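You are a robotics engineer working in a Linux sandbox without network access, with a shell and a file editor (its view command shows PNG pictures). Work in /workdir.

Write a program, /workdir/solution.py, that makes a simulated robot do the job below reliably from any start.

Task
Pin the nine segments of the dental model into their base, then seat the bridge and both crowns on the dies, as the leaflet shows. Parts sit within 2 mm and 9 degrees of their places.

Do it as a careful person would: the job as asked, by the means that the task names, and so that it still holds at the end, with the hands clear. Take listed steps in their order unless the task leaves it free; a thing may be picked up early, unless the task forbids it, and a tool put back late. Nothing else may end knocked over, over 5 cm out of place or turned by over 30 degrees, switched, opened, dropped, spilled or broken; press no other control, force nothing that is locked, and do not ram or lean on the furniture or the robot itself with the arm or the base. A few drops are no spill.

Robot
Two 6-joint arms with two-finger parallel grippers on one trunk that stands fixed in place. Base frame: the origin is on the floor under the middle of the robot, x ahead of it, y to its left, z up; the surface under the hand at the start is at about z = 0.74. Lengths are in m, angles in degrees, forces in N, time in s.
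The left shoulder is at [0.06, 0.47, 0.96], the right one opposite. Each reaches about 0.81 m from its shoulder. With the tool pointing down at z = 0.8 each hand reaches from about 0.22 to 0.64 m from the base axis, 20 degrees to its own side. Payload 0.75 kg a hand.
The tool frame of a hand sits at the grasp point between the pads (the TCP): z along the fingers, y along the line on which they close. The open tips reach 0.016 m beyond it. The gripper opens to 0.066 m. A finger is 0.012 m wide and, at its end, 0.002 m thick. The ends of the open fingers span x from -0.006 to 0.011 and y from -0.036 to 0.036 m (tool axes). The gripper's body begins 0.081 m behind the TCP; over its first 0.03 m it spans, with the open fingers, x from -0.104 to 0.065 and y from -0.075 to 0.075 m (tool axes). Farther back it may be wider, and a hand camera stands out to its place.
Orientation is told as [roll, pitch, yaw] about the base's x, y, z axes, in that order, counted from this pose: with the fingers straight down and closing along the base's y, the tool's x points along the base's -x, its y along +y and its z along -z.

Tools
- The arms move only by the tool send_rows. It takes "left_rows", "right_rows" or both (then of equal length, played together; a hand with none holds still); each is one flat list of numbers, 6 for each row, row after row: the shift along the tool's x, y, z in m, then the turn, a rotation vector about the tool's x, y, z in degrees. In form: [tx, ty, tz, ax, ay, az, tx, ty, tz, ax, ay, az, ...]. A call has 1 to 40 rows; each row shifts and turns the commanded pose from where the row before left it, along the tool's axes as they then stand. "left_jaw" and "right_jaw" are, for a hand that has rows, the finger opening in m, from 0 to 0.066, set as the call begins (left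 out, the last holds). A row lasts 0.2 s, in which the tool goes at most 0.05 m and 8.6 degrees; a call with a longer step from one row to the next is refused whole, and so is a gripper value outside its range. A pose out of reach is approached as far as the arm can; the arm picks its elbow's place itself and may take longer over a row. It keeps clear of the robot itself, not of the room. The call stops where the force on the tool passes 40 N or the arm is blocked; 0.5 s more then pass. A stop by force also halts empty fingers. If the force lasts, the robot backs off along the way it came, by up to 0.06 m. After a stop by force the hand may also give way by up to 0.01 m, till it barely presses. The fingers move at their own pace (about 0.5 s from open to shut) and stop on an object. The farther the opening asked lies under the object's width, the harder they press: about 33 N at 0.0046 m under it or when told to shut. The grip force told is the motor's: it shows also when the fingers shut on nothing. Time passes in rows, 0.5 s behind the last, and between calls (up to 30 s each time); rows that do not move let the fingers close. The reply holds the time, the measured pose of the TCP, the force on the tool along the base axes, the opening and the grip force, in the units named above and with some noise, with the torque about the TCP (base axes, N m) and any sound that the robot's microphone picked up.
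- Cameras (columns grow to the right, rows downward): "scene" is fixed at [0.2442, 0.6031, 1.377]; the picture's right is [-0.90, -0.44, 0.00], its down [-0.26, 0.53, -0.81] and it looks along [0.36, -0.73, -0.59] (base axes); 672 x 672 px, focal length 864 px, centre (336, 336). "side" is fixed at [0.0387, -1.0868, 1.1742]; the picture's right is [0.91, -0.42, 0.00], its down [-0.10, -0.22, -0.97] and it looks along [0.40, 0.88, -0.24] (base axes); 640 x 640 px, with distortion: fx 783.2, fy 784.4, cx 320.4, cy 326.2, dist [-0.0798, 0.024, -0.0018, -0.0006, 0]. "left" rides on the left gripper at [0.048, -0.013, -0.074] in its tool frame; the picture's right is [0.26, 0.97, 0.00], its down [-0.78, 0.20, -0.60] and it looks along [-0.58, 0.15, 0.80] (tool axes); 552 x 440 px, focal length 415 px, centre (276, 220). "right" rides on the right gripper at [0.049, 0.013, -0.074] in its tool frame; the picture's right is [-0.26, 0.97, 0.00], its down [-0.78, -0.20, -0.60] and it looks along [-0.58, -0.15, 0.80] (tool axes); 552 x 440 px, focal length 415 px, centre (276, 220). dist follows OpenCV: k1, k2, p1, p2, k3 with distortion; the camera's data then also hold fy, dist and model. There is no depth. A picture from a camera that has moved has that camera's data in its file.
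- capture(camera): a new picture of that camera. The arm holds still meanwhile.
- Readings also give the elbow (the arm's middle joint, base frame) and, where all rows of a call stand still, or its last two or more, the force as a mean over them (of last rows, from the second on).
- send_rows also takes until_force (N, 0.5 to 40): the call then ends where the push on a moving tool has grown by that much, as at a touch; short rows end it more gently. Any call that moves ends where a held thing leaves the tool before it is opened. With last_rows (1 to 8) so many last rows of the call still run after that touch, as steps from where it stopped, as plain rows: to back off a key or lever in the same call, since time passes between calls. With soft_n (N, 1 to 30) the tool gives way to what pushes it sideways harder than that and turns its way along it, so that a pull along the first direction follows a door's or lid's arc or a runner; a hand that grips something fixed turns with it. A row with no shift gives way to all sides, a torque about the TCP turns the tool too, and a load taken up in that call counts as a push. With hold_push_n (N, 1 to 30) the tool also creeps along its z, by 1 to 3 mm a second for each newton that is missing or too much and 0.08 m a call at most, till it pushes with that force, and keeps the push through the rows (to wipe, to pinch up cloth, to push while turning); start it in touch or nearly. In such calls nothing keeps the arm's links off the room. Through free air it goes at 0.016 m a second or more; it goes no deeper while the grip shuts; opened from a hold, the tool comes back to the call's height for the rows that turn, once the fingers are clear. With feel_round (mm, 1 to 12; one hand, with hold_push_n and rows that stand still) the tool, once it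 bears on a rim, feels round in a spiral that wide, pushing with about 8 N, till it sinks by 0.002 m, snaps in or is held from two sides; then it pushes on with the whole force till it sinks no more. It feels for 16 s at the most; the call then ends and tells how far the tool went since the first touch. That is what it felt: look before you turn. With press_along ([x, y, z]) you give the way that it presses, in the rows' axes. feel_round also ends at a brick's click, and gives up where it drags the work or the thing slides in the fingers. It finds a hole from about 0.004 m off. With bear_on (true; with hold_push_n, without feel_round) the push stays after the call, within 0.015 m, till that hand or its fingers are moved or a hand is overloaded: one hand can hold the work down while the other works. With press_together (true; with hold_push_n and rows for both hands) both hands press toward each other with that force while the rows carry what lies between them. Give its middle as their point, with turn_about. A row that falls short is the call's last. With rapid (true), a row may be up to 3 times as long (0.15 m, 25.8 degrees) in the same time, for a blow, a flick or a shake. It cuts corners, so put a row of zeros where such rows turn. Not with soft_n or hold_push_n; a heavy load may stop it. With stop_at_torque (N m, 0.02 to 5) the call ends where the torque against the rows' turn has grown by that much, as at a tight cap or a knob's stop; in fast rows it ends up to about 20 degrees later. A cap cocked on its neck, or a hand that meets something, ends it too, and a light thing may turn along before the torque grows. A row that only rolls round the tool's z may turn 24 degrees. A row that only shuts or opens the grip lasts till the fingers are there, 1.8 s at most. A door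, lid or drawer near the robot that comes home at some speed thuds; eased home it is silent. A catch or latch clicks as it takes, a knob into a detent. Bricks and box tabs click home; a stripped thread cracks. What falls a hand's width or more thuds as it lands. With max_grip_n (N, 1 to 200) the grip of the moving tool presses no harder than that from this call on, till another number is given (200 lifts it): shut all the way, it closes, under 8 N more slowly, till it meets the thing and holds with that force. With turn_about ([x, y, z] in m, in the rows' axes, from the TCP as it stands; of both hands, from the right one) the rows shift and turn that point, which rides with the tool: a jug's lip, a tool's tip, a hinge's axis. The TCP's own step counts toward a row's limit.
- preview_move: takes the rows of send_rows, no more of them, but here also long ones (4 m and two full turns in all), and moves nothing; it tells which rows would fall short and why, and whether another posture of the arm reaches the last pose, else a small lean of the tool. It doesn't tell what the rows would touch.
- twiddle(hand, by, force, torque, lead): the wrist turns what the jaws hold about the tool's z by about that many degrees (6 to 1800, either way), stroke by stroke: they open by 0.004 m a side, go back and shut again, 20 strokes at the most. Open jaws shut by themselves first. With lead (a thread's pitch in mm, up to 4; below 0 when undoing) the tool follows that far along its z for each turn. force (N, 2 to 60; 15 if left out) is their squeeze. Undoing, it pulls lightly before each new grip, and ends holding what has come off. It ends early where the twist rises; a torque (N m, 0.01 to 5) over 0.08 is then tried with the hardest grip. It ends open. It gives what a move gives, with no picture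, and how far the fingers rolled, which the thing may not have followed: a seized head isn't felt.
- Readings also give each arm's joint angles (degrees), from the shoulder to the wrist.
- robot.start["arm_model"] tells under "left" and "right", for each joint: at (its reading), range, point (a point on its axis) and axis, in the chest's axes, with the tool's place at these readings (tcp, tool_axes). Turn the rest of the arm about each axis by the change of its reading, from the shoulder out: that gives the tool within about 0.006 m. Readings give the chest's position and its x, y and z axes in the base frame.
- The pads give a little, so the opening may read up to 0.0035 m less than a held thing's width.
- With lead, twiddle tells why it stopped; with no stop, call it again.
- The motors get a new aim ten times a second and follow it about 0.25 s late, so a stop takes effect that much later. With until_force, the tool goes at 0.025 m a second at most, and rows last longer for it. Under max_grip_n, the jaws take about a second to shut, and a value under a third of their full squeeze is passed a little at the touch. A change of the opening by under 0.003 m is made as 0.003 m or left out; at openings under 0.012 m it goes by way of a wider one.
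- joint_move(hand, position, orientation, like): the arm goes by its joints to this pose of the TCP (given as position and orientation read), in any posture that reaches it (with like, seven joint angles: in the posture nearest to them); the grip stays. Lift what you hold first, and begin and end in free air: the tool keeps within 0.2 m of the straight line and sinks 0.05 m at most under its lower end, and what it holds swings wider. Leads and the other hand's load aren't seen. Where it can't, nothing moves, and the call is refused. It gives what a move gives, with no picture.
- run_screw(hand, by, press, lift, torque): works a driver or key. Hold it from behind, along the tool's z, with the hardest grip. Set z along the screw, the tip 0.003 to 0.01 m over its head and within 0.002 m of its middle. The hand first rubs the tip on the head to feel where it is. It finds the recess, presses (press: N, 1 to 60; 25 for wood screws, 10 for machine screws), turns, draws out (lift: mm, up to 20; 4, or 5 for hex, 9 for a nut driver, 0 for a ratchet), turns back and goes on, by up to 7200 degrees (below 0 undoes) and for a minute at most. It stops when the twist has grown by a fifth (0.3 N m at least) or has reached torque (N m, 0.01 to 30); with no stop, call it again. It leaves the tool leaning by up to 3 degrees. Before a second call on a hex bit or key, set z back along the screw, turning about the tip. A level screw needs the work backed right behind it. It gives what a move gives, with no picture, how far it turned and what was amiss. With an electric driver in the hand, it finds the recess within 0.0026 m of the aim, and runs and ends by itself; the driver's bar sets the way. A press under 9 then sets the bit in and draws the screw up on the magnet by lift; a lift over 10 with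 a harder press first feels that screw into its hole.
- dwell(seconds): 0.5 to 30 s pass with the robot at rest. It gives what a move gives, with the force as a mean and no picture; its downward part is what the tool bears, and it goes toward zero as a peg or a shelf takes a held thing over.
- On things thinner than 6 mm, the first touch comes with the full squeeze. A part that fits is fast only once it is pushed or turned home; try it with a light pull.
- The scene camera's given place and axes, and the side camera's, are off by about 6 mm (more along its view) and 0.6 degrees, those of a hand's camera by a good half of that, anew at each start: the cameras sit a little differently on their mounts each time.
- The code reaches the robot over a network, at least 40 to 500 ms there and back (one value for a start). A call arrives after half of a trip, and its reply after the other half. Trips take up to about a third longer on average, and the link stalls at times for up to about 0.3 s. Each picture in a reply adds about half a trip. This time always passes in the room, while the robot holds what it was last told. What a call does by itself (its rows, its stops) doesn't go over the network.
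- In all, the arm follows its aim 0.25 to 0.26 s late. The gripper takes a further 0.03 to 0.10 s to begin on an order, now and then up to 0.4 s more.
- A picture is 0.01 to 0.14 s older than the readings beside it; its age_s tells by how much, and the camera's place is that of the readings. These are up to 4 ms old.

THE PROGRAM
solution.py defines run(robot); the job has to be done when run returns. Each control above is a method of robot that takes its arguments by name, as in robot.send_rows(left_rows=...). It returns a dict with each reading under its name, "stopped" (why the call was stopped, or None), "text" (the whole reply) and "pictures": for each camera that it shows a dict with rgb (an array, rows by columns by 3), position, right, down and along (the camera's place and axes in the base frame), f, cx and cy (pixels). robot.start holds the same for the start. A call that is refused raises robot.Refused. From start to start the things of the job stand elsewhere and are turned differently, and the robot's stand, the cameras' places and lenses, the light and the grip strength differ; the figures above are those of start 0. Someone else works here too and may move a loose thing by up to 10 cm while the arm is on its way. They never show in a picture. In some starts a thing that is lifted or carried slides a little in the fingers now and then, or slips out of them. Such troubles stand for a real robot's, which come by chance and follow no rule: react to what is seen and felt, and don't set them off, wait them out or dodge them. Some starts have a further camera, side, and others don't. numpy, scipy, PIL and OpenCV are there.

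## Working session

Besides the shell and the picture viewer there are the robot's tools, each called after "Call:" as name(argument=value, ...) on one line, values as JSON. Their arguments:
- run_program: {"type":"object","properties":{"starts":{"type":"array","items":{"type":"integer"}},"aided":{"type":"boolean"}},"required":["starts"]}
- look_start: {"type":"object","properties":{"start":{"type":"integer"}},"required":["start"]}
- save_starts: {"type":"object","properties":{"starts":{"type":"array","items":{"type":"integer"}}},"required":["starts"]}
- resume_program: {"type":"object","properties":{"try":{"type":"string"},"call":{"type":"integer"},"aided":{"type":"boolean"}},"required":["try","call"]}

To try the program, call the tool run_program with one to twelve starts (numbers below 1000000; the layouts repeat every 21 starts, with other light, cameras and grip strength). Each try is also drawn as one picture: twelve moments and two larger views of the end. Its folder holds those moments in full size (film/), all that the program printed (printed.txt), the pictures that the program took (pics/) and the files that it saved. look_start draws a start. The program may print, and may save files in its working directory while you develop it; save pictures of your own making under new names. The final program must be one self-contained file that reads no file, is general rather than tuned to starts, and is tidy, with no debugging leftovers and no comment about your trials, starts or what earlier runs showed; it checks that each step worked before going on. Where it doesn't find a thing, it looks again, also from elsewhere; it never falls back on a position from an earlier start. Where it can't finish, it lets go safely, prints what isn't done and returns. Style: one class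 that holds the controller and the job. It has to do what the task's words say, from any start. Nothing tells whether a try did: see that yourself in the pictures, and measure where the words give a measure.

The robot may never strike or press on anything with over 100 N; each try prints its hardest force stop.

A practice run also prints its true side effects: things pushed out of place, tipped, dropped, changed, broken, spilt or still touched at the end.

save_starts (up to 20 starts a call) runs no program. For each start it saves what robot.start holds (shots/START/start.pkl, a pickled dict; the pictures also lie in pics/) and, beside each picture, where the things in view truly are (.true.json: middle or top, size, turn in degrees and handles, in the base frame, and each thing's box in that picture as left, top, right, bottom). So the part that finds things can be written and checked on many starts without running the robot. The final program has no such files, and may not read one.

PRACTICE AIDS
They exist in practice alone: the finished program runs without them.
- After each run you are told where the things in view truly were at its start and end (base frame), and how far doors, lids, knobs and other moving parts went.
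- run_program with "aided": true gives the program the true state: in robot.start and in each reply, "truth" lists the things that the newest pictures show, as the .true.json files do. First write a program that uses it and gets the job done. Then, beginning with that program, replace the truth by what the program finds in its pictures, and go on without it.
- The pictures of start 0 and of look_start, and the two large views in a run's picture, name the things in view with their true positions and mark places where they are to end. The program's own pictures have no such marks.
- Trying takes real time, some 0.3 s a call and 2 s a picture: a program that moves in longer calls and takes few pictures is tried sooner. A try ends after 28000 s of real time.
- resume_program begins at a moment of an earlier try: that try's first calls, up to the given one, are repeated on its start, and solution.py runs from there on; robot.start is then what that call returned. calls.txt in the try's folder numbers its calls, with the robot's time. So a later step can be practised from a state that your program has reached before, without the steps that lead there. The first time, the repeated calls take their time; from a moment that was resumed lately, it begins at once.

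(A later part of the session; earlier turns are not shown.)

```bash
cd /workdir && sed -n 1,520p job.py
```

```text
"""Pins the nine segments of a dental model into their base, then seats the bridge and the crowns.

Lengths are in mm and poses are 4 x 4 matrices. One Kalman filter holds the poses of all things together with
the errors of the arms; it is fed by fitting the outlines of solid models to the hand cameras' pictures. While
one hand sets a part, the other watches it from the side.
"""
from functools import lru_cache
from itertools import chain, product
from types import SimpleNamespace

import cv2
import numpy as np
from scipy.spatial import ConvexHull
from scipy.spatial.transform import Rotation

# ---------------------------------------------------------------------------------------------------- geometry

UP = np.array([0., 0., 1.])
DOWN = np.diag([-1., 1., -1.])


def pose(rotation=np.eye(3), place=(0, 0, 0)):
    matrix = np.eye(4)
    matrix[:3, :3], matrix[:3, 3] = rotation, place
    return matrix


def rotation_of(vector):
    return cv2.Rodrigues(np.asarray(vector, float))[0]


def vector_of(rotation):
    return Rotation.from_matrix(rotation).as_rotvec()


def at(x, y, z, yaw=0.):
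    """An upright pose, turned by yaw degrees."""
    return pose(rotation_of(UP * np.radians(yaw)), (x, y, z))


def raised(matrix, height):
    return at(0, 0, height) @ matrix


def inverse(matrix):
    return pose(matrix[:3, :3].T, -matrix[:3, :3].T @ matrix[:3, 3])


def put(matrix, points):
    return np.asarray(points) @ matrix[:3, :3].T + matrix[:3, 3]


def step(twist):
    """The pose that a shift and a rotation vector lead to."""
    return pose(rotation_of(twist[3:]), twist[:3])


def gap(start, end):
    """The shift and rotation vector from one pose to another, in the axes of the first."""
    between = inverse(start) @ end
    return np.r_[between[:3, 3], vector_of(between[:3, :3])]


def adjoint(matrix):
    """Carries small twists out of a frame into its parent."""
    rotation = matrix[:3, :3]
    return np.block([[rotation, np.cross(matrix[:3, 3], rotation.T).T], [np.zeros((3, 3)), rotation]])


def aimed(azimuth, tilt):
    """Tool axes with the fingers leaning from straight down toward the azimuth."""
    return rotation_of([0, 0, np.radians(azimuth)]) @ rotation_of([0, -np.radians(tilt), 0]) @ DOWN


def unit(vectors):
    return vectors / (np.linalg.norm(vectors, axis=-1, keepdims=True) + 1e-12)


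def spread(shift, turn):
    """A pose's covariance from its deviations in mm and degrees."""
    return np.diag(np.r_[np.broadcast_to(shift, 3), np.radians(np.broadcast_to(turn, 3))] ** 2)


# -------------------------------------------------------------------------------------------------------- arms

SIDE = {'left': 1, 'right': -1}
OTHER = {'left': 'right', 'right': 'left'}
UPPER_ARM, FOREARM, WRIST = np.hypot(60, 300), 300., 199.7
SAG, FRICTION = np.radians([[0, -1.35, -.4, 0, -.2, 0], [.25, .85, .35, .18, .2, .26]])
DECISIVE = np.radians([.35, .5, .6, .7, .7, .7])
JOINT_RANGE = np.radians([[-170, 170], [-100, 69.5], [4, 175], [-170, 170], [3, 124], [-170, 170]])


def shoulder(hand):
    return np.array([60., 470. * SIDE[hand], 960.])


def bearing(hand, point):
    """The azimuth of a point, seen from a hand's shoulder."""
    return np.degrees(np.arctan2(*(point - shoulder(hand))[1::-1]))


def forward(hand, joints):
    """The tool's pose, the joints' twists and the elbow's place."""
    turning, bending = UP * -SIDE[hand], np.array([0., 1., 0.])
    links = ((0, 0, 0), (0, 0, 0), (60, 0, 300), (0, 0, 0), (0, 0, FOREARM), (0, 0, 0))
    rotation, place, axes, places = np.eye(3), shoulder(hand), [], []
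    for link, axis, angle in zip(links, (turning, bending, bending, turning, bending, turning), joints):
        place = place + rotation @ link
        axes.append(rotation @ axis)
        places.append(place)
        rotation = rotation @ rotation_of(axis * angle)
    return pose(rotation, place + WRIST * rotation[:, 2]), np.c_[np.cross(places, axes), axes].T, places[2]


def reach_left(hand, tool):
    """How much farther the arm could stretch."""
    return UPPER_ARM + FOREARM - np.linalg.norm(put(tool, -WRIST * UP) - shoulder(hand))


def within_reach(hand, tool, spare):
    """The pose, drawn toward the shoulder till the arm has so much reach to spare."""
    inward = unit((shoulder(hand) - put(tool, -WRIST * UP)) * [1, 1, 0])
    return at(*inward * max(0., spare - reach_left(hand, tool))) @ tool


def solve_arm(hand, tool):
    """The joint angles for a tool pose, elbow up; None out of reach."""
    wrist = put(tool, -WRIST * UP) - shoulder(hand)
    cosine = (wrist @ wrist - UPPER_ARM ** 2 - FOREARM ** 2) / (2 * UPPER_ARM * FOREARM)
    if abs(cosine) > 0.9995:
        return None
    bend, lean, waist = np.arccos(cosine), np.arctan2(60, 300), np.arctan2(wrist[1], wrist[0])
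    upper = (np.arctan2(np.hypot(*wrist[:2]), wrist[2]) - lean
             - np.arctan2(FOREARM * np.sin(bend), UPPER_ARM + FOREARM * cosine))
    rest = (rotation_of(UP * waist) @ rotation_of([0, upper + bend + lean, 0])).T @ tool[:3, :3]
    sign = -SIDE[hand]
    joints = np.array([sign * waist, upper, bend + lean, sign * np.arctan2(rest[1, 2], rest[0, 2]),
                       np.arccos(np.clip(rest[2, 2], -1, 1)), sign * np.arctan2(rest[2, 1], -rest[2, 0])])
    return joints if np.all((joints > JOINT_RANGE[:, 0]) & (joints < JOINT_RANGE[:, 1])) else None


def trail_terms(hand, joints, ways):
    """How the joints' sags and frictions add up to their lag behind the command when they slide these ways."""
    loads = np.ones(6)
    loads[1] = np.linalg.norm((put(forward(hand, joints)[0], -100 * UP) - shoulder(hand))[:2]) / 550
    return loads[:, None] * np.c_[np.eye(6), np.diag(ways)]


def tool_from(position, orientation):
    return pose(Rotation.from_euler('xyz', orientation, degrees=True).as_matrix() @ DOWN, np.array(position) * 1e3)


def read_joints(reply, hand):
    """The joint angles that agree best with all readings of an arm."""
    joints = np.radians(np.delete(reply[hand + '_joint angles'], 2))
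    read = tool_from(reply[hand + '_position'], reply[hand + '_orientation'])
    tool, twists, elbow = forward(hand, joints)
    weights = np.r_[1, 1, 1, np.full(3, np.degrees(1))]
    rows = np.vstack([weights[:, None] * adjoint(inverse(tool)) @ twists, np.degrees(np.eye(6)),
                      (adjoint(at(*-elbow)) @ twists)[:3] * [1, 1, 0, 0, 0, 0]])
    misses = np.r_[weights * gap(tool, read), np.zeros(6), np.array(reply[hand + '_elbow']) * 1e3 - elbow]
    return joints + np.linalg.lstsq(rows, misses, rcond=None)[0]


# ------------------------------------------------------------------------------------------------ solid models

# What sets a colour off from the pale bench, as weights of red, green and blue and of a change either way (gloss).
TINT = {'pale': (0, 0, 0, 0), 'dark': (-1 / 3, -1 / 3, -1 / 3, 0), 'tan': (.5, .5, -1, 0), 'red': (1, -.7, -.3, 0),
        'green': (-.7, .8, -.4, 0), 'blue': (-.6, -.5, .8, 0), 'purple': (.3, -1, .5, 0),
        'gold': (.4, .3, -1, .3), 'silver': (-.08, -.08, -.08, .6), 'white': (0, 0, 0, .35),
        'glazed': (-.12, -.12, -.12, .7)}


def box(xs, ys, zs):
    return np.array(list(product(xs, ys, zs)), float)


def rings(x, y, levels, oval=1., turn=0., corners=10):
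    """Corners of a round body with the given (height, radius) levels."""
    angles = (np.arange(corners) + .5) * 2 * np.pi / corners
    points = [(r * np.cos(a), r * oval * np.sin(a), z) for z, r in levels for a in angles]
    return put(at(x, y, 0, -np.degrees(turn)), points)


def slab(half_outline, levels):
    """Corners of a plate that is symmetric about its x axis, with the given (height, inset) levels."""
    outline = np.vstack([half_outline, np.array(half_outline)[::-1] * [1, -1]])
    normals = unit(np.roll(outline, -1, 0) - outline)[:, ::-1] * [1, -1]
    before = np.roll(normals, 1, 0)
    outward = (normals + before) / (1 + (normals * before).sum(1))[:, None]
    return np.vstack([np.c_[outline - inset * outward, np.full(len(outline), z)] for z, inset in levels])


def model(pieces, spacing=.6):
    """A body made of convex (corners, colour) pieces, with points along all their edges."""
    solids, samples, cones = [], [], []
    for index, (corners, colour) in enumerate(pieces):
        hull = ConvexHull(corners)
        centre = corners.mean(0)
        radius = np.linalg.norm(corners - centre, axis=1).max()
        solids.append(SimpleNamespace(planes=np.unique(hull.equations.round(5), axis=0), corners=corners,
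                                      centre=centre, radius=radius, tint=TINT[colour]))
        cones += [np.r_[(face.sum(0) + centre) / 4, abs(np.linalg.det(face - centre))]
                  for face in corners[hull.simplices]]
        for face, side in product(range(len(hull.simplices)), range(3)):
            normal, next_normal = hull.equations[[face, hull.neighbors[face, side]], :3]
            if face < hull.neighbors[face, side] and normal @ next_normal < .9999:
                start, end = corners[np.delete(hull.simplices[face], side)]
                count = int(np.linalg.norm(end - start) / (spacing * max(1., radius / 25))) + 1
                samples += [np.r_[start + (end - start) * (i + .5) / count, (end - start) / count,
                                  normal, next_normal, index] for i in range(count)]
    points, runs, normals, next_normals, owners = np.split(np.array(samples), [3, 6, 9, 12], axis=1)
    middle = np.average(np.array(cones)[:, :3], 0, np.array(cones)[:, 3])
    return SimpleNamespace(solids=solids, points=points, runs=runs, normals=normals, next_normals=next_normals,
                           owners=owners[:, 0].astype(int), middle=middle)


def entry(planes, origins, rays):
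    """How far along each ray a convex solid begins; infinite where the ray's line misses it."""
    rates = rays @ planes[:, :3].T + 1e-9
    crossings = -(origins @ planes[:, :3].T + planes[:, 3]) / rates
    near = np.where(rates < 0, crossings, -np.inf).max(-1)
    return np.where(near < np.where(rates > 0, crossings, np.inf).min(-1), near, np.inf)


def covers(shape, points):
    """Which points, in the model's axes, lie over or under its first piece."""
    return np.isfinite(entry(shape.solids[0].planes, points, UP))


def clearance(bodies, points):
    """The least distance (or a little less) from the points to the (pose, model) bodies."""
    return min((put(inverse(place), points) @ solid.planes[:, :3].T + solid.planes[:, 3]).max(1).min()
               for place, shape in bodies for solid in shape.solids)


# A segment's x runs along the arch, its y toward the tongue, and z = 0 is its sole. Its gum is a profile swept
# through (x, y, turn) stations; teeth are (x, y, half length, half width, height, turn); a die has
# (x, y, stump radius, collar radius); the first pin is the thick one.
TOOTH = ((0, .88), (.32, 1.01), (.62, 1.), (.96, .74), (1., .58))
SHOULDER, STUMP_TOP = 15., 20.
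CROSS_PINS = ((0, -3.56), (0, 3.56))
SEGMENTS = {
    'front teeth segment': dict(
        seat=(-23.14, -2.76, -75.61), stand='left stand', slot=(-16.27, 2.81), pins=((-12.28, 3.62), (13.25, 2.42)),
        stations=((-14.9, 6.7, 1.04), (-10.67, 1.08, .68), (-5.56, -2.04, .34), (0, -3.05, 0), (5.44, -2.12, -.3),
                  (10.88, .38, -.62), (16.4, 4.78, -.75)),
        teeth=((-13.15, 4.42, 3.25, 2.63, 7.7, .95), (-7.73, -.61, 4.25, 2.73, 8.4, .55),
               (.35, -2.68, 4.38, 2.7, 8.4, -.03), (7.57, -.97, 3.31, 2.63, 7.7, -.41),
               (13.59, 2.68, 3.88, 3.47, 8.35, -.67))),
    'canine segment': dict(
        seat=(-17.12, 15.62, -142.87), stand='left stand', slot=(30.16, 0), pins=CROSS_PINS,
        stations=((-3.5, 0, .09), (3.5, 0, -.11)), teeth=((0, 0, 3.9, 3.73, 8.4, 0),)),
    'purple die': dict(
        seat=(-10.8, -19.38, -27.36), stand='right stand', slot=(-35.9, 0), pins=CROSS_PINS,
        stations=((-3.63, 0, .08), (3.63, 0, -.07)), die=(0, .14, 1.97, 3.53)),
    'premolar segment': dict(
        seat=(-7.09, 20.92, -156.76), stand='right stand', slot=(-71.38, 0), pins=((-3.51, -.1), (3.45, -.13)),
        stations=((-7.4, 0, .11), (0, -.45, 0), (7.4, 0, -.13)),
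        teeth=((-3.95, -.05, 3.88, 4.62, 7.5, .03), (3.75, -.05, 3.92, 4.62, 7.6, -.05))),
    'bare ridge segment': dict(
        seat=(-3.8, -22.41, -19.94), stand='right stand', slot=(71.19, 0), pins=CROSS_PINS,
        stations=((-3.47, 0, .04), (3.47, 0, -.05))),
    'blue die': dict(
        seat=(5.49, 25.11, -168.21), stand='right stand', slot=(37.76, 0), pins=CROSS_PINS,
        stations=((-5.42, 0, .06), (5.42, 0, -.07)), die=(-.05, .14, 3.42, 5.1)),
    'red die': dict(
        seat=(5.21, -25.02, -12.48), stand='left stand', slot=(-64.4, 0), pins=CROSS_PINS,
        stations=((-5.41, 0, .06), (5.41, 0, -.06)), die=(-.05, .12, 3.42, 5.1)),
    'green die': dict(
        seat=(17.55, 26.8, -175.86), stand='left stand', slot=(64.41, 0), pins=CROSS_PINS,
        stations=((-6.28, 0, .06), (6.28, 0, -.06)), die=(.92, .08, 3.42, 5.1)),
    'back molar segment': dict(
        seat=(18.69, -26.8, -3.93), stand='right stand', slot=(0, 0), pins=((-3.81, .03), (3.96, .03)),
        stations=((-7.8, 0, .08), (0, -.3, 0), (7.9, 0, -.08)), teeth=((-2.35, 0, 5.5, 5.45, 7.15, 0),)),
}
CROWN = ((0, 4.7), (2.8, 5.12), (5.3, 5.05), (7.4, 4.5), (8.15, 3.25))
BRIDGE = ((-8.5, 0, ((0, 3.35), (2.8, 3.62), (5.3, 3.6), (7.4, 3.1), (7.95, 2.1))),
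          (-1., -.3, ((.3, 1.4), (2.2, 2.8), (4.6, 3.55), (6.8, 3.45), (7.5, 2.9))), (8.5, 0, CROWN))


def segment(name, seat, stand, slot, pins, stations, teeth=(), die=None):
    top = 14.9 if teeth else 12.55 if die else 14.
    across, heights = np.array([(-6.77, 0), (6.77, 0), (-6.77, 10.1), (6.77, 10.1), (-4.55, top), (4.55, top)]).T
    sections = [np.c_[x + across * np.sin(a), y + across * np.cos(a), heights] for x, y, a in stations]
    pieces = [(np.vstack(pair), 'tan') for pair in zip(sections, sections[1:])]
    pieces += [(rings(*pins[0], ((0, 1.22), (-7.4, 1.22), (-11, .35))), 'tan'),
               (rings(*pins[1], ((0, .82), (-5.3, .82), (-8.7, .3))), 'tan')]
    for x, y, length, width, height, turn in teeth:
        pieces.append((rings(x, y, [(top + z * height, r * length) for z, r in TOOTH], width / length, turn), 'tan'))
    holds = [(x, y, top + .5) for x, y, *_ in teeth] or [(0, 0, 7.2)]
    if len(teeth) > 2:
        holds.append(np.mean([holds[0], holds[-1]], 0))
    if die:
        x, y, stump, collar = die
        pieces += [(rings(x, y, ((top, .9 * collar), (SHOULDER, collar)), corners=12), 'tan'),
                   (rings(x, y, ((SHOULDER, stump), (STUMP_TOP, .87 * stump)), corners=16), name.split()[0])]
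        holds = [(x, y, SHOULDER + 1.4)]
    return SimpleNamespace(shape=model(pieces), support=stand, slot=at(*slot, 0), seat=at(*seat[:2], 0, seat[2]),
                           hand=stand.split()[0], holds=holds, depth=11., pins=pins, dies=(), give=np.ones(3),
                           feet=np.c_[pins, (-11, -8.7)], free_side=-np.sign(seat[1]) * (len(teeth) < 3),
                           least_share=.5)


def stump(die):
    return np.array([*SEGMENTS[die]['die'][:2], SHOULDER])


def stump_place(die):
    return put(at(*SEGMENTS[die]['seat'][:2], 0, SEGMENTS[die]['seat'][2]), stump(die))


def mouth(x, y, radius):
    return rings(x, y, ((-.03, radius), (.2, radius)), corners=12), 'dark'


def crown(die, colour, slot):
    shape = model([(rings(0, 0, CROWN, corners=16), colour), mouth(0, 0, 3.7)])
    return SimpleNamespace(shape=shape, support='tile', hand='right',
                           slot=at(slot, 0, 0), seat=at(*stump_place(die), SEGMENTS[die]['seat'][2]), dies=(die,),
                           holds=[(0, 0, 2.2)], depth=STUMP_TOP - SHOULDER, pins=(), feet=np.zeros((1, 3)),
                           free_side=-1, give=np.array([.08, .25, .08]), least_share=.35)


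def bridge():
    dies = ('purple die', 'red die')
    small, big = map(stump_place, dies)
    yaw = np.degrees(np.arctan2(*(big - small)[1::-1]))
    pieces = [(rings(*piece, corners=16), 'silver') for piece in BRIDGE] + [mouth(-8.5, 0, 2.3), mouth(8.5, 0, 3.7)]
    return SimpleNamespace(shape=model(pieces), support='tile', hand='right',
                           slot=at(0, 0, 0, 90), seat=at(*(small + big) / 2, yaw), dies=dies,
                           holds=[(x, 0, 2.2) for x in (-6, 8.5)], depth=STUMP_TOP - SHOULDER, pins=(),
                           feet=np.array([(x, y, 0) for x, y, _ in BRIDGE[::-2]]), free_side=0,
                           give=np.array([.2, .6, .8]), least_share=.35)


# The parts in the leaflet's order.
PARTS = {name: segment(name, **sizes) for name, sizes in SEGMENTS.items()}
PARTS.update({'silver bridge': bridge(), 'gold crown': crown('blue die', 'gold', -45),
              'white crown': crown('green die', 'white', 45)})

BENCH = 740.
BLOCK = ((37.6, 32), (28.3, 40.5), (12.6, 40.3), (-24.4, 29.4), (-39.1, 13.8))
RIM = ((41.5, 34.3), (29.9, 44.5), (12.2, 44.3), (-26.7, 33.1), (-43.1, 15.5))
HOLES = [(rings(*put(part.seat, (*pin, 0))[:2], ((-.2, radius), (.03, radius)), corners=12), 'dark')
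         for part in PARTS.values() for pin, radius in zip(part.pins, (1.42, 1.02))]
STAND = model([(slab(((90, 22.5), (88.5, 24), (-88.5, 24), (-90, 22.5)), ((0, .5), (-.8, 0), (-22, 0))), 'dark')])
TILE = model([(slab(((64.9, 23.2), (64.2, 23.9), (-64.2, 23.9), (-64.9, 23.2)),
                    ((0, 1.1), (-1, 0), (-4.7, 0), (-6, .6))), 'glazed')])
BASE = model([(slab(RIM, ((-13.7, 1.15), (-15, 0), (-19.7, .5))), 'blue'),
              (slab(BLOCK, ((0, 0), (-13.7, -.25))), 'pale')] + HOLES)
FOOT = model([(box((-47, 47), (-47, 47), (-43.7, -38)), 'dark'), (rings(0, 0, ((-38, 28), (-20, 28))), 'dark')])

# What carries the parts: its model, the height of its top, the hand that looks for it, how it may be turned, and
# the weights of red, green and blue by which it stands out.
BLUISH, DARK, ACROSS = (-.5, -.4, .9), TINT['dark'][:3], range(-150, -29, 6)
SUPPORTS = {
    'base': SimpleNamespace(shape=BASE, top=BENCH + 43.7, hand='right', yaws=range(-12, 13, 6), hue=BLUISH),
    'left stand': SimpleNamespace(shape=STAND, top=BENCH + 22, hand='left', yaws=ACROSS, hue=BLUISH),
    'right stand': SimpleNamespace(shape=STAND, top=BENCH + 22, hand='right', yaws=ACROSS, hue=BLUISH),
    'tile': SimpleNamespace(shape=TILE, top=BENCH + 6, hand='right', yaws=ACROSS, hue=DARK),
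}
SHAPES = {name: thing.shape for name, thing in {**SUPPORTS, **PARTS}.items()}

# The hand in tool axes; a finger's y counts from its pad. With the tool leaning, NIB is the fingers' lowest spot.
FINGER_ROOT = box((-15.2, 16.25), (3.85, 19.05), (-22,))
FINGERTIP = np.vstack([box((-1.25, 8.7), (0, 1.6), (16.55,)), FINGER_ROOT])
FINGER_BACK = np.vstack([FINGER_ROOT, box((-32, 32), (2, 42), (-81,))])
FINGERS = {sign: model([(piece * [1, sign, 1], 'dark') for piece in (FINGERTIP, FINGER_BACK)]) for sign in (1, -1)}
PALM = model([(piece, 'dark') for piece in (
    box((-107, -20), (-24, 24), (-135, -81)), box((-32, 32), (-75, 75), (-118, -81)),
    box((-35, 35), (-35, 35), (-240, -118)), box((30, 68), (-32, 32), (-100, -65)))], spacing=4)
NIB = np.array([8.7, 0., 16.55])
PAD_GIVE = 1.6
# Plans are weighed by costs: one that is awkward, one that is hopeless, and that of passing a part from hand to hand.
AWKWARD, HOPELESS, PASSING = 6., 18., 2.


def fingers(tool, opening):
    return [(tool @ at(0, sign * opening / 2, 0), shape) for sign, shape in FINGERS.items()]


def whole_hand(tool, opening):
    return fingers(tool, opening) + [(tool, PALM)]


def cloud(bodies, every=1):
    return np.vstack([put(place, shape.points[::every]) for place, shape in bodies])


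def overlap(bodies, points, margin):
    """How far the (pose, model) bodies must rise to be clear of the points and of the bench."""
    rise = -np.inf
    for place, shape in bodies:
        local = put(inverse(place), points)
        for solid in shape.solids:
            rise = max(rise, BENCH + margin - put(place, solid.corners)[:, 2].min(),
                       -entry(solid.planes - [0, 0, 0, margin], local, place[2, :3]).min(initial=np.inf))
    return rise


def loosened(width):
    """The least opening that lets go of a width; the jaws reach narrower ones only by way of a wider one."""
    return max(width + 4, 12)


def release_height(tool, width, points):
    """How far over this pose the fingers can let go without touching the points."""
    near = points[np.linalg.norm(points - tool[:3, 3], axis=1) < 60]
    return max(0., *(overlap(fingers(tool, opening), near, .4) for opening in np.linspace(width, loosened(width), 3)))


def pinch(points, tool):
    """Where the pads would meet a part: (middle along y, width, skew of the line between the two in degrees)."""
    x, y, z = put(inverse(tool), points).T
    back = 16.55 - z
    between = (back > 0) & (x > -1.25 - .362 * back) & (x < 8.7 + .196 * back)
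    if between.sum() < 6:
        return 0., 0., 90.
    sides = []
    for sign in (1, -1):
        out = (sign * y - .1 * back)[between]
        weights = np.exp((out - out.max()) / .2)
        sides.append(np.r_[weights @ np.c_[x, z][between] / weights.sum(), sign * out.max()])
    width = sides[0][2] - sides[1][2]
    return (sides[0][2] + sides[1][2]) / 2, width, np.degrees(np.arctan2(np.hypot(*(sides[0] - sides[1])[:2]), width))


@lru_cache(maxsize=None)
def rests(name):
    """The poses in which a part can lie on a level surface, with its middle over the origin."""
    shape, found = SHAPES[name], []
    corners = np.vstack([solid.corners for solid in shape.solids]) - shape.middle
    for *normal, offset in sorted(ConvexHull(corners).equations, key=lambda face: -face[3]):
        up = -np.array(normal)
        rocked = unit(up + .09 * box(*[(-1, 0, 1)] * 3))
        if (corners @ rocked.T).min(0).max() < offset + 1e-6 and all(rest[2, :3] @ up < .955 for rest in found):
            ahead = np.eye(3)[2 * int(abs(up[2]) < .9)]
            ahead = unit(ahead - (ahead @ up) * up)
            found.append(pose([ahead, np.cross(up, ahead), up], -offset * UP) @ at(*-shape.middle))
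    return [rest for rest in found if put(rest, shape.middle)[2] < put(found[0], shape.middle)[2] + 6]


def settle(name, place):
    """How a part that is let go in a pose will lie: the number of its rest, its pose, and how sure that is."""
    middle = SHAPES[name].middle
    efforts = np.array([(np.arccos(np.clip(rest[2, :3] @ place[2, :3], -1, 1)) + .01) * put(rest, middle)[2]
                        for rest in rests(name)])
    number = efforts.argmin()
    turn = place[:3, :3] @ rests(name)[number][:3, :3].T
    yaw = np.degrees(np.arctan2(turn[1, 0] - turn[0, 1], turn[0, 0] + turn[1, 1]))
    sureness = 1 - efforts[number] / np.sort(efforts)[1]
    return number, at(*put(place, middle)[:2], BENCH, yaw) @ rests(name)[number], sureness


def rest_of(name, place):
    """The number of the rest that a part is in; None for one that stands upright."""
    return None if place[2, 2] > .9 else settle(name, place)[0]


def holding_poses(name, rest):
    """Tool poses at a standing part's holds, or with the fingertips just over the surface that it lies on."""
    part = PARTS[name]
    if rest is None:
        return [pose(aimed(azimuth, tilt), hold) @ at(*-NIB)
                for azimuth, tilt, hold in product(range(0, 360, 5), range(25, 61, 5), part.holds)]
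    along = [(x, y, z) for x, y, _ in part.holds[-2:] for z in np.arange(3, part.shape.points[:, 2].max() + 1, 2.5)]
    spots = np.unique(put(rests(name)[rest], along)[:, :2].round(), axis=0)
    return [pose(aimed(azimuth, tilt), (*spot, 1.5 + 5 * abs(np.sin(np.radians(tilt))))) @ at(5, 0, 0) @ at(*-NIB)
            for azimuth, tilt, spot in product(range(0, 360, 15), (-39, -35, -20, 0, 20, 35, 42, 48), spots)]


def unsteadiness(points, tool, width, lying):
    """A part that gets narrower by turning or sliding in the fingers will do so."""
    nib = put(tool, NIB)
    turns = [at(*nib, turn) @ at(*-nib) @ tool for turn in ((-12, 0, 12) if lying else (-24, 24))]
    slides = ((-2, -2.5), (2, -2.5), (0, 1)) if lying else ((0, 0),)
    widths = [pinch(points, turned @ at(x, 0, z))[1] for turned, (x, z) in product(turns, slides)]
    narrowing = max(width - min(widths) - .35, 0)
    return 8 * narrowing + 3 * np.ptp(widths[3:6]) if lying else 4 * narrowing + np.hypot(*nib[:2]) / 10


@lru_cache(maxsize=None)
def grips(name, rest):
    """The firm grips on a part in a rest: their cost, the tool's pose in the part's axes, and the width held."""
    lying = np.eye(4) if rest is None else rests(name)[rest]
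    points, found = put(lying, SHAPES[name].points), []
    without_pins = points[SHAPES[name].points[:, 2] > -.1]
    for tool in holding_poses(name, rest):
        middle, width, skew = pinch(points, tool)
        if width > 2 and skew < 20 and pinch(without_pins, tool)[1] > width - .1:
            skew = max(skew, pinch(points, raised(tool, -.7))[2])
            cost = (skew / 8) ** 2 + unsteadiness(points, tool, width, rest is not None)
            if cost < 9:
                found.append(SimpleNamespace(cost=cost, tool=inverse(lying) @ tool @ at(0, middle, 0), width=width))
    return found


def steepness(grip):
    """A cost for how far the fingers lean from the handiest angle when the part is upright."""
    tilt = np.degrees(np.arccos(np.clip(-grip.tool[2, 2], -1, 1)))
    return abs(tilt - 32) / 12 + max(tilt - 45, 0) ** 2 / 25


def taker_for(grip, takers):
    """Of some (cost, grip) pairs, the best by which a second hand can take a part that is held in a grip."""
    giver, best = cloud(whole_hand(grip.tool, grip.width + 6), 4), (np.inf, None)
    for cost, taker in takers:
        if cost + 1 < min(best[0], HOPELESS):
            cost += 14 / max(clearance(fingers(taker.tool, taker.width + 8), giver) - 1, 1e-3)
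            cost += 40 / max(clearance([(taker.tool, PALM)], giver) - 8, 1e-3)
            best = min(best, (cost, taker), key=lambda option: option[0])
    return best


# ---------------------------------------------------------------------------------------------------- pictures

def camera_pose(shot):
    left, _, right = np.linalg.svd(np.array([shot['right'], shot['down'], shot['along']]).T)
```

```bash
cd /workdir && sed -n 520,1000p job.py
```

```text
    left, _, right = np.linalg.svd(np.array([shot['right'], shot['down'], shot['along']]).T)
    return pose(left @ right, np.array(shot['position']) * 1e3)


def project(picture, points):
    """Pixels of points in the camera's axes."""
    return points[..., :2] / np.maximum(points[..., 2:], 1.) * picture.focal + picture.centre


def rays_through(picture, pixels):
    return unit(np.c_[(pixels - picture.centre) / picture.focal, np.ones(len(pixels))])


def colours_at(image, pixels):
    pixels = pixels.astype(np.float32)
    return cv2.remap(image, pixels[..., 0], pixels[..., 1], cv2.INTER_LINEAR, borderMode=cv2.BORDER_REPLICATE)


def in_view(picture, pixels, border=4):
    return np.all((pixels > border) & (pixels < picture.size - 1 - border), axis=-1)


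def cast(bodies, origin, rays):
    """For each ray the first (body, piece) that it meets, (-1, -1) for none, and that piece's tint."""
    depths, hits, tints = np.full(len(rays), np.inf), np.full((len(rays), 2), -1), np.zeros((len(rays), 4))
    for number, (place, shape) in enumerate(bodies):
        start, directions = put(inverse(place), origin), rays @ place[:3, :3]
        for index, solid in enumerate(shape.solids):
            toward = solid.centre - start
            near = np.flatnonzero(toward @ toward - np.maximum(directions @ toward, 0) ** 2 < solid.radius ** 2)
            if len(near):
                found = entry(solid.planes, start, directions[near])
                first = (found > 0) & (found < depths[near])
                depths[near[first]], hits[near[first]], tints[near[first]] = found[first], (number, index), solid.tint
    return hits, tints


def agreement(changes, tints):
    """How far changes of colour go the expected ways."""
    return (changes * tints[..., :3]).sum(-1) + np.abs(changes).mean(-1) * np.abs(tints[..., 3])


def find_edges(picture, pixels, normals, tints, reach):
    """How far along each normal the colour changes most steeply in the expected way, and whether it does at all."""
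    steps = np.arange(-reach - 2, reach + 2.1, .5)
    colours = colours_at(picture.image, pixels[:, None] + normals[:, None] * steps[:, None])
    inner, outer = (colours[:, :-4] + colours[:, 1:-3]) / 2, (colours[:, 3:-1] + colours[:, 4:]) / 2
    # Ratios of colours hold in light and shade alike.
    gates = np.clip(agreement(np.log((inner + 10) / (outer + 10)), tints[:, None]) / .08, 0, 1)
    scores = np.linalg.norm(inner - outer, axis=2) * gates / np.minimum(5 + (inner + outer).mean(2) / 25, 11)
    # A glossy thing has glints within, so its outermost edge counts.
    peaks = np.pad((scores[:, 1:-1] >= scores[:, :-2]) & (scores[:, 1:-1] > scores[:, 2:]), ((0, 0), (1, 1)))
    clear = np.tanh(scores / 2.5) ** 2 * peaks
    outermost = clear * np.cumprod(1 - .8 * clear[:, ::-1], 1)[:, ::-1] / (1 - .8 * clear)
    merits = np.where(tints[:, 3:] != 0, outermost, scores) * np.exp(-.5 * (steps[2:-2] / (reach + 1)) ** 2)
    best = np.clip(merits.argmax(1), 1, scores.shape[1] - 2)
    before, peak, after = (scores[np.arange(len(best)), best + i] for i in (-1, 0, 1))
    between = np.clip(.5 * (before - after) / np.minimum(before - 2 * peak + after, -1e-6), -1, 1)
    return steps[best + 2] + .5 * between, peak > 1


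# ----------------------------------------------------------------------------------------------------- the job

FRAMES = [hand + kind for hand in SIDE for kind in ('', ' joints', ' camera')] + list(SHAPES)
SLOT = {name: slice(6 * i, 6 * i + 6) for i, name in enumerate(FRAMES)}
SWAY, IN_SLOT, IN_SEAT = spread(1., .3), spread((.2, .2, .1), (.5, .5, 1)), spread(.2, .7)
CRUISE, NEAR_EDGE, FAR_EDGE, ARM_SPAN = BENCH + 88, 160., 605., 760.
GENTLE, FIRM, EMPTY, SUPPORT_WIDTH = 7., 18., .8, 48.
# Where the right hand looks from afar (x, y, azimuth); the left one does the like on its side.
LOOKOUTS = ((500, -210, -5), (520, -90, 25), (450, -300, -20), (600, -200, 15), (300, -25, 80), (300, -250, -60),
            (350, -325, -60), (450, -475, -20), (450, -475, 0))
STROKE, HOVER, DRIFT, MEETING = 11., 1.4, .27, 70.


class Trouble(Exception):
    """A step did not work."""


class DentalJob:
    """The controller of both arms and the job that it does."""

    def __init__(self, robot):
        self.robot = robot
        self.reply = robot.start
        self.random = np.random.default_rng(0)
        self.joints = {hand: read_joints(robot.start, hand) for hand in SIDE}
        self.offsets = {hand: np.zeros(6) for hand in SIDE}
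        self.parent, self.local = {}, {}
        self.covariance = np.zeros((6 * len(FRAMES),) * 2)
        self.command, self.mount = {hand: forward(hand, self.joints[hand])[0] for hand in SIDE}, {}
        self.leaning = {hand: np.zeros(6) for hand in SIDE}
        self.trail = {hand: np.r_[SAG, FRICTION] for hand in SIDE}
        self.trail_doubt = {hand: np.diag(np.radians([.05] + [.25] * 5 + [.1, .2] + [.1] * 4) ** 2) for hand in SIDE}
        self.done, self.turned, self.lifted = set(), set(), set()
        self.hand, self.mishaps = 'right', 0
        for hand in SIDE:
            self.mount[hand] = inverse(forward(hand, self.joints[hand])[0]) @ camera_pose(robot.start['pictures'][hand])
            self.assume(hand, None, np.eye(4), SWAY)
            self.assume(hand + ' camera', hand, self.mount[hand], spread((3, 3, 5), .2))
            self.loosen(hand + ' joints', np.diag(np.radians([1.5, 1, 1, 3, 3, 1.5]) ** 2))

    # ------------------------------------------------------------------------------------ where things are

    def assume(self, name, parent, place, covariance):
        """Forgets what was known of a frame and puts it at a place in its parent."""
        self.parent[name], self.local[name] = parent, place
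        self.covariance[SLOT[name]] = self.covariance[:, SLOT[name]] = 0
        self.loosen(name, covariance)

    def loosen(self, name, covariance):
        self.covariance[SLOT[name], SLOT[name]] += covariance

    def assume_lying(self, name, place, shift, turn):
        """Puts a part loose on a level surface, with so much doubt about its place and yaw."""
        level = adjoint(inverse(place) @ at(*put(place, SHAPES[name].middle)))
        self.assume(name, None, place, level @ spread((shift, shift, .5), (2.5, 2.5, turn)) @ level.T)

    def slacken(self, name, degrees):
        """Allows for a thing's having turned so far: on the bench, about the pads, or in its holes."""
        if self.parent[name] is None:
            level = adjoint(pose(self.world(name)[:3, :3].T))
            self.loosen(name, level @ spread(np.array([.6, .6, 0]) * degrees, .4 * UP * degrees) @ level.T)
        elif self.parent[name] in SIDE:
            to_pads = adjoint(inverse(self.local[name]) @ at(*NIB))
            self.loosen(name, to_pads @ spread(.06 * degrees, PARTS[name].give * degrees * [.4, 1, .4]) @ to_pads.T)
        else:
            self.loosen(name, spread(.15 * degrees, PARTS[name].give * degrees))

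    def world(self, name):
        if name in SIDE:
            return forward(name, self.joints[name] + self.offsets[name])[0] @ self.local[name]
        return self.world(self.parent[name]) @ self.local[name] if self.parent[name] else self.local[name]

    def twists(self, name):
        """How each error of the estimate would move a frame."""
        twists = self.twists(self.parent[name]) if self.parent[name] else np.zeros((6, len(self.covariance)))
        twists[:, SLOT[name]] = adjoint(self.world(name))
        if name in SIDE:
            twists[:, SLOT[name + ' joints']] = forward(name, self.joints[name] + self.offsets[name])[1]
        return twists

    def relative_twists(self, name, viewer):
        return adjoint(inverse(self.world(name))) @ (self.twists(name) - self.twists(viewer))

    def hand_over(self, name, parent):
        """From now on the part moves with another parent."""
        change = np.eye(len(self.covariance))
        change[SLOT[name]] = self.relative_twists(name, parent)
        self.covariance = change @ self.covariance @ change.T
        self.parent[name], self.local[name] = parent, inverse(self.world(parent)) @ self.world(name)

    def snapshot(self):
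        return dict(self.parent), dict(self.local), dict(self.offsets), self.covariance.copy()

    def restore(self, snapshot, correction=None):
        self.parent, self.local, self.offsets, self.covariance = (kept.copy() for kept in snapshot)
        if correction is not None:
            self.local = {name: place @ step(correction[SLOT[name]]) for name, place in self.local.items()}
            self.offsets = {hand: old + correction[SLOT[hand + ' joints']] for hand, old in self.offsets.items()}

    def opening(self, hand):
        return self.reply[hand + '_grip_width'] * 1e3

    def held_by(self, hand):
        return [name for name in PARTS if self.parent.get(name) == hand]

    def things(self, without=()):
        """(pose, model) of all things that stand somewhere, the supports first."""
        names = [name for name in SHAPES if name in self.local and self.parent[name] not in SIDE]
        bodies = [(self.world(name), SHAPES[name]) for name in names if name not in without]
        return bodies + [(self.world('base'), FOOT)]

    def obstacles(self, name):
        """Points on all that a hand must keep off near a part: the other things, the trunk, and a leaning wall
        wherever the leaflet could be."""
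        y, z = box(range(-330, 331, 12), range(0, 280, 10), [0]).T[:2]
        leaflet = np.c_[max(self.world(name)[0, 3] + 25, FAR_EDGE) + .73 * z, y, BENCH + z]
        trunk = np.c_[np.full(len(y), NEAR_EDGE), y / 2, BENCH + z]
        return np.vstack([cloud(self.things(without=[name]), 2), leaflet, trunk])

    def bench_map(self, low, high):
        """A grid of points just over the bench and the supports, and for each the support's number (else -1)."""
        points = np.dstack(np.meshgrid(*map(np.arange, low, high, (2, 2)), [BENCH + 5], indexing='ij')).astype(float)
        numbers = np.full(points.shape[:2], -1)
        for number, (name, support) in enumerate(SUPPORTS.items()):
            over = covers(support.shape, put(inverse(self.world(name)), points))
            numbers[over], points[over, 2] = number, support.top + 5
        return points, numbers

    # ---------------------------------------------------------------------------------------------- seeing

    def capture(self, hand):
        shot = self.robot.capture(camera=hand)['pictures'][hand]
        # The camera's place differs a little from the readings; a large difference means that a joint has slipped.
        tool, twists, _ = forward(hand, self.joints[hand])
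        drift = gap(tool, camera_pose(shot) @ inverse(self.mount[hand]))
        size = np.linalg.norm(drift[:3])
        self.mount[hand] = step(.3 * drift / max(size, 1)) @ self.mount[hand]
        slip = np.clip((size - .8) / .6, 0, 1) * adjoint(tool) @ drift
        self.joints[hand] = self.joints[hand] + np.linalg.lstsq(twists, slip, rcond=None)[0]
        self.loosen(hand, spread(.12, .05))
        image = shot['rgb'].astype(np.float32)
        return SimpleNamespace(hand=hand, camera=hand + ' camera', image=image, size=np.array(image.shape[1::-1]),
                               focal=shot['f'], centre=np.array([shot['cx'], shot['cy']]) - .5)

    def outline(self, picture, names):
        """Points where the named things' outlines should show in the picture, and the change of colour there."""
        scene = [(name, self.world(name), shape) for name, shape in SHAPES.items() if name in self.local]
        for hand in SIDE:
            body = fingers if hand == picture.hand else whole_hand
            scene += [(hand, *piece) for piece in body(self.world(hand), self.opening(hand))]
        camera = self.world(picture.camera)
        found = []
        for number, (name, place, shape) in enumerate(scene):
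            if name in names:
                view = inverse(camera) @ place
                points, turn = put(view, shape.points), view[:3, :3].T
                facing = [(points * (normals @ turn)).sum(1) < 0 for normals in (shape.normals, shape.next_normals)]
                rim = (facing[0] != facing[1]) & (points[:, 2] > 30) & in_view(picture, project(picture, points))
                if name in SIDE:
                    rim &= shape.points[:, 2] > -20
                points, runs = points[rim], shape.runs[rim] @ turn
                across = np.cross(points, runs)
                across *= np.sign((across * ((shape.normals + shape.next_normals)[rim] @ turn)).sum(1))[:, None]
                lengths = np.linalg.norm(project(picture, points + runs) - project(picture, points), axis=1)
                found.append(np.c_[points, across, lengths, np.full(len(points), number), shape.owners[rim]])
        found = np.vstack(found)
        points, across, owners = found[:, :3], found[:, 3:6], found[:, 7:].astype(int)
        across = across / (np.linalg.norm(across[:, :2], axis=1, keepdims=True) + 1e-9)
        pixels, normals = project(picture, points), across[:, :2]
        probes = rays_through(picture, np.vstack([pixels + normals * out for out in (-2.5, -.4, 2.)]))
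        hits, tints = cast([body[1:] for body in scene], camera[:3, 3], probes @ camera[:3, :3].T)
        hits, tints = hits.reshape(3, -1, 2), tints.reshape(3, -1, 4)
        hiding = np.array([name in SIDE and name not in names for name, _, _ in scene] + [False])
        change = np.c_[(tints[1] - tints[2])[:, :3], tints[1:, :, 3].max(0)]
        keep = (hits[1] == owners).all(1) & ~hiding[hits[..., 0]].any(0) & (tints[1] != tints[2]).any(1)
        points, across = points[keep], across[keep]
        slopes = picture.focal / points[:, 2:] * across @ camera[:3, :3].T
        return SimpleNamespace(
            names=np.array([name for name, _, _ in scene])[owners[keep, 0]], points=put(camera, points),
            pixels=pixels[keep], normals=normals[keep], weights=np.minimum(found[keep, 6] / 2, 1),
            tints=(change[keep] / np.abs(change[keep]).sum(1, keepdims=True) ** .5).astype(np.float32),
            slopes=np.c_[slopes, np.cross(put(camera, points), slopes)])

    def search(self, names, pictures):
        """A correction that brings the first named thing, with those on it, near its outline in the pictures."""
        place = self.world(names[0])
        twists = self.relative_twists(names[0], pictures[0].camera)
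        root = np.linalg.cholesky(twists @ self.covariance @ twists.T + spread(.01, .01))
        views, stiffness = [], np.zeros((6, 6))
        for picture in pictures:
            outline = self.outline(picture, names)
            if len(outline.points):
                some = self.random.choice(len(outline.points), 160, p=outline.weights / outline.weights.sum())
                to_camera, points = inverse(self.world(picture.camera)), outline.points[some]
                pixels = outline.pixels[some]
                nudged = [points + twist[:3] + np.cross(twist[3:], points) for twist in (adjoint(place) @ root).T * .01]
                moves = (project(picture, put(to_camera, nudged)) - pixels) / .01
                views.append((picture, pixels, outline.normals[some], outline.tints[some], moves.astype(np.float32)))
                stiffness += np.einsum('ink,jnk->ij', moves, moves) / 160 / len(pictures)
        widest = np.sqrt(np.linalg.eigvalsh(stiffness)[-1])
        guesses = self.random.standard_normal((int(np.clip(400 * widest, 600, 9000)), 6)) * 1.5
        guesses[0] = 0
        for radius in (7, 5, 3.5, 2.5, 2, 1.5, 1.5)[0 if widest > 8 else 2:]:
            scores = -.004 * (guesses ** 2).sum(1)
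            for picture, pixels, normals, tints, moves in views:
                image = cv2.GaussianBlur(picture.image, (0, 0), radius / 2.5)
                moved = pixels + np.tensordot(guesses, moves, 1)
                inner, outer = (colours_at(image, moved + normals * out) for out in (-radius, radius))
                contrast = agreement(inner - outer, tints) / ((inner + outer) @ np.full(3, 1 / 6, np.float32) + 25)
                scores += (np.tanh(contrast / .3).clip(-.3) * in_view(picture, moved, 0)).mean(1) / len(views)
            best = guesses[np.argsort(-scores)[:40]]
            scatter = np.linalg.cholesky(np.linalg.inv(2 * np.eye(6) + stiffness / (.4 * radius) ** 2))
            guesses = np.vstack([best, np.repeat(best, 20, 0) + self.random.standard_normal((800, 6)) @ scatter.T])
        return self.covariance @ twists.T @ np.linalg.solve(root.T, best[0])

    def shown(self, names, pictures):
        """The share of the named things' outlines that the pictures show where they are expected."""
        found = total = 0.
        for picture in pictures:
            outline = self.outline(picture, names)
            if len(outline.points):
                misses, sharp = find_edges(picture, outline.pixels, outline.normals, outline.tints, 2)
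                found += outline.weights @ (sharp & (np.abs(misses) < 1))
                total += outline.weights.sum()
        return found / max(total, 20)

    def weigh_edges(self, picture, names, reach, correction):
        """What the edges near the outlines tell of the estimate's errors: an information matrix and vector."""
        information, pull = np.zeros_like(self.covariance), np.zeros(len(self.covariance))
        outline = self.outline(picture, names)
        if not len(outline.points):
            return information, pull
        misses, sharp = find_edges(picture, outline.pixels, outline.normals, outline.tints, reach)
        weights = outline.weights * sharp / (1 + (misses / (.3 * reach + .1)) ** 2) ** 2 / .5 ** 2
        for name in set(outline.names):
            mine = outline.names == name
            rows = outline.slopes[mine] @ (self.twists(name) - self.twists(picture.camera))
            # Blur and tint may swell or shift an outline as a whole, which tells nothing of its pose.
            bias = np.c_[np.ones(mine.sum()), outline.normals[mine]]
            weighted = weights[mine, None] * bias
            taken_up = np.linalg.solve(bias.T @ weighted + np.diag(np.array([.3, .15, .15]) ** -2), weighted.T)
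            weighing = weights[mine] * rows.T - rows.T @ weighted @ taken_up
            information += weighing @ rows
            pull += weighing @ (misses[mine] + rows @ correction)
        return information, pull

    def observe(self, name, *pictures, least=.5):
        """Fits a thing, and the parts on it, to the pictures. Returns the share of the outline that was found;
        with less than the least share the estimate stays as it was and 0 is returned."""
        names = [name] + [part for part in PARTS if self.parent.get(part) == name]
        before = self.snapshot()
        correction = self.search(names, pictures)
        for reach in (4, 3, 2, 2, 2):
            self.restore(before, correction)
            information, pull = map(sum, zip(*(self.weigh_edges(each, names, reach, correction) for each in pictures)))
            covariance = np.linalg.solve(np.eye(len(pull)) + self.covariance @ information, self.covariance)
            correction = covariance @ pull
        self.restore(before, correction)
        self.covariance = (covariance + covariance.T) / 2
        share = self.shown(names, pictures)
        if share < least:
            self.restore(before)
        return share * (share >= least)

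    def best_fit(self, name, pictures, suppose, options, least=.5, enough=.8, handicap=0.):
        """Supposes one option after another and fits a thing to the pictures, till a fit is good enough. Keeps the
        best fit, giving later ones a handicap, and returns its share."""
        before = self.snapshot()
        best = -np.inf, 0., before
        for number, option in enumerate(options):
            self.restore(before)
            suppose(option)
            share = self.observe(name, *pictures, least=least)
            if share and share - handicap * number > best[0]:
                best = share - handicap * number, share, self.snapshot()
            if share > enough:
                break
        self.restore(best[2])
        return best[1]

    def follow(self, name, pictures):
        """Fits a thing to the pictures; if they don't agree well, allows for its having moved farther."""
        if name in SUPPORTS:
            limits = dict(least=.4, enough=.6, handicap=.09)
        elif PARTS[name].dies:
            limits = dict(least=.3 if self.parent[name] else .2, enough=.7, handicap=.08)
        else:
            limits = dict(handicap=.035)
        return self.best_fit(name, pictures, lambda degrees: self.slacken(name, degrees), (0, 5, 14), **limits)

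    def hangs_on(self, name, picture):
        """Tells whether a stand has come along with a part that was lifted off it."""
        part, before = PARTS[name], self.snapshot()
        hangs = self.follow(part.support, [picture]) < .6
        if hangs:
            doubt = adjoint(part.slot) @ spread(2, 8) @ adjoint(part.slot).T
            self.assume(part.support, None, self.world(name) @ inverse(part.slot), doubt)
            hangs = self.best_fit(part.support, [picture], lambda _: None, range(3), least=.85) > 0
        self.restore(before)
        return hangs

    def stump_shows(self, die, picture):
        """Tells whether the colour of a die's stump is seen where a crown should hide it."""
        shape, view = SHAPES[die], inverse(self.world(picture.camera)) @ self.world(die)
        points = (shape.points[shape.owners == len(shape.solids) - 1] + shape.solids[-1].centre) / 2
        colours = np.log(colours_at(picture.image, project(picture, put(view, points))[None])[0] + 10)
        return np.mean(agreement(colours - colours.mean(1, keepdims=True), np.array(shape.solids[-1].tint)) > .3) > .4

    def likely_places(self, name, picture):
        """Where a support's footprint shows best in the picture, laid flat on the bench."""
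        support, cell = SUPPORTS[name], 2.5
        solid = support.shape.solids[0]
        x, y = np.meshgrid(np.arange(240, 800, cell), np.arange(-500, 500, cell), indexing='ij')
        camera = self.world(picture.camera)
        points = np.dstack([x, y, np.full(x.shape, support.top + solid.corners[:, 2].mean())])
        pixels = project(picture, put(inverse(camera), points))
        rays = unit(points.reshape(-1, 3) - camera[:3, 3])
        hits, _ = cast(fingers(self.world(picture.hand), self.opening(picture.hand)), camera[:3, 3], rays)
        seen = cv2.erode(np.float32(in_view(picture, pixels) & (hits[:, 0] < 0).reshape(x.shape)), np.ones((5, 5)))
        flat = colours_at(cv2.GaussianBlur(picture.image, (0, 0), .8), pixels)
        level = np.log(flat + 10) @ np.float32(support.hue)
        around = cv2.blur(level * seen, (13, 13)) / (cv2.blur(seen, (13, 13)) + 1e-3)
        level = np.tanh((level - around) / .25) * seen
        scores = []
        for yaw in support.yaws:
            kernel = np.zeros((91, 91), np.float32)
            corners = put(at(0, 0, 0, yaw), solid.corners)[:, 1::-1] / cell + 45
            border = cv2.convexHull(corners.round().astype(np.int32))
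            cv2.drawContours(kernel, [border], 0, 1, 2 if name == 'base' else cv2.FILLED)
            scores.append(cv2.filter2D(level.astype(np.float32), -1, kernel - cv2.blur(kernel, (9, 9))))
        best, turned = np.max(scores, 0), np.argmax(scores, 0)
        if name != 'base':
            best[y * SIDE[support.hand] < -40] = 0
        for other in SUPPORTS.keys() & self.local.keys() - {name}:
            best[covers(SHAPES[other], put(inverse(self.world(other)), points))] = 0
        for _ in range(7):
            spot = np.unravel_index(best.argmax(), best.shape)
            best[np.hypot(x - x[spot], y - y[spot]) < 25] = 0
            yield at(x[spot], y[spot], support.top, support.yaws[turned[spot]])

    def spot(self, name, picture):
        """Looks for a support all over the picture."""
        def suppose(place):
            for part_name, part in PARTS.items():
                if part.support == name and part_name not in self.local:
                    self.assume(part_name, name, part.slot, IN_SLOT)
            self.assume(name, None, place, spread((25, 25, .5), (.1, .1, 5)))
            # The place was taken from this picture, so it shares the camera's error.
            twists = self.relative_twists(name, picture.camera)
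            sight = unit(put(inverse(place), self.world(picture.camera)[:3, 3]))
            rows = np.vstack([np.cross(sight, np.eye(3)) @ twists[:3], twists[5] * 100])
            gain = self.covariance @ rows.T @ np.linalg.inv(rows @ self.covariance @ rows.T + 5 ** 2 * np.eye(4))
            self.covariance -= gain @ rows @ self.covariance
        return self.best_fit(name, [picture], suppose, list(self.likely_places(name, picture)), least=.6)

    def oddness(self, name, picture, points, numbers):
        """How far the picture shows a lone spot of a part's colour at each point of a map; NaN where it shows none of
        the surface there."""
        camera, other = self.world(picture.camera), OTHER[picture.hand]
        bodies = (self.things(without=[name]) + fingers(self.world(picture.hand), self.opening(picture.hand))
                  + whole_hand(self.world(other), self.opening(other)))
        pixels = project(picture, put(inverse(camera), points))
        visible = in_view(picture, pixels)
        hits, _ = cast(bodies, camera[:3, 3], unit(points[visible] - camera[:3, 3]))
        visible[visible] = hits[:, 0] == numbers[visible]
        level = np.log(colours_at(cv2.GaussianBlur(picture.image, (0, 0), 1.2), pixels) + 10)
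        change, seen = np.zeros_like(level), np.zeros(numbers.shape, np.float32)
        for number in np.unique(numbers):
            mask = cv2.erode(np.float32(visible & (numbers == number)), np.ones((5, 5)))
            around = cv2.blur(level * mask[..., None], (25, 25)) / (cv2.blur(mask, (25, 25))[..., None] + 1e-4)
            change += mask[..., None] * (level - around) * (1 if number < 0 else .3)
            seen += mask
        odd = cv2.blur(agreement(change, np.float32(SHAPES[name].solids[0].tint)), (3, 3))
        clutter = np.maximum(odd, .35 * cv2.blur(np.abs(change).mean(2), (3, 3)))
        ring = cv2.circle(np.zeros((35, 35), np.uint8), (17, 17), 16, 1, 2)
        return np.where(seen, cv2.dilate(odd, np.ones((5, 5))) - cv2.dilate(clutter, ring), np.nan)

    def gloss(self, name, picture):
        """A merit for how far the picture is busy with glints within a part's outline, and dark in its mouths."""
        place, camera = self.world(name), self.world(picture.camera)
        middle = project(picture, put(inverse(camera) @ place, SHAPES[name].middle))
        pixels = middle + box(range(-48, 49, 2), range(-48, 49, 2), [0])[:, :2]
        hits, tints = cast([(place, SHAPES[name])], camera[:3, 3], rays_through(picture, pixels) @ camera[:3, :3].T)
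        level, peak = (np.log(colours_at(image, pixels[None])[0] + 10).mean(1)
                       for image in (picture.image, cv2.dilate(picture.image, np.ones((3, 3)))))
        busy, dark = np.tanh((peak - level) / .15) - .5, np.tanh((np.median(level) - peak - .3) / .2)
        return .4 * busy @ (hits[:, 0] == 0) + .3 * dark @ (tints == TINT['dark']).all(1)

    def try_places(self, name, picture, places, shift, turn):
        """Fits a loose part to a picture from each of some places. Returns the merits and poses of the fits."""
        part, before, merits, glosses, fits = PARTS[name], self.snapshot(), [], [], []
        for place in places:
            self.assume_lying(name, place, shift, turn)
            share = self.observe(name, picture, least=0)
            fits.append(self.world(name))
            free = clearance(self.things(without=[name]), put(fits[-1], part.shape.points[::5]) + 2 * UP) > 0
            merits.append((share * free - part.least_share) * self.outline(picture, [name]).weights.sum())
            glosses.append(self.gloss(name, picture) if part.dies else 0.)
            self.restore(before)
        return np.add(merits, glosses) - max(glosses), np.array(fits)

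    # ---------------------------------------------------------------------------------------------- moving

    def note(self, reply):
        """Takes in new readings. What was learnt of an arm in one posture fades as it moves to another."""
        self.reply = reply
        for hand in SIDE:
            joints = read_joints(reply, hand)
            travel, self.joints[hand] = np.abs(joints - self.joints[hand]), joints
            keep = np.exp(-max(travel.sum() - .006, 0) / 3)
            self.local[hand] = step(keep * gap(np.eye(4), self.local[hand]))
            self.covariance[SLOT[hand]] *= keep
            self.covariance[:, SLOT[hand]] *= keep
            self.loosen(hand, (1 - keep ** 2) * SWAY)
            self.trail_doubt[hand] += np.diag(min(travel.max(), .4) ** 1.4 * np.r_[.004, [.016] * 5, [.004] * 6]) ** 2

    def joints_for(self, hand, tool):
        """The readings at which the tool truly has this pose."""
        joints = solve_arm(hand, tool @ inverse(self.local[hand]))
        if joints is None:
```

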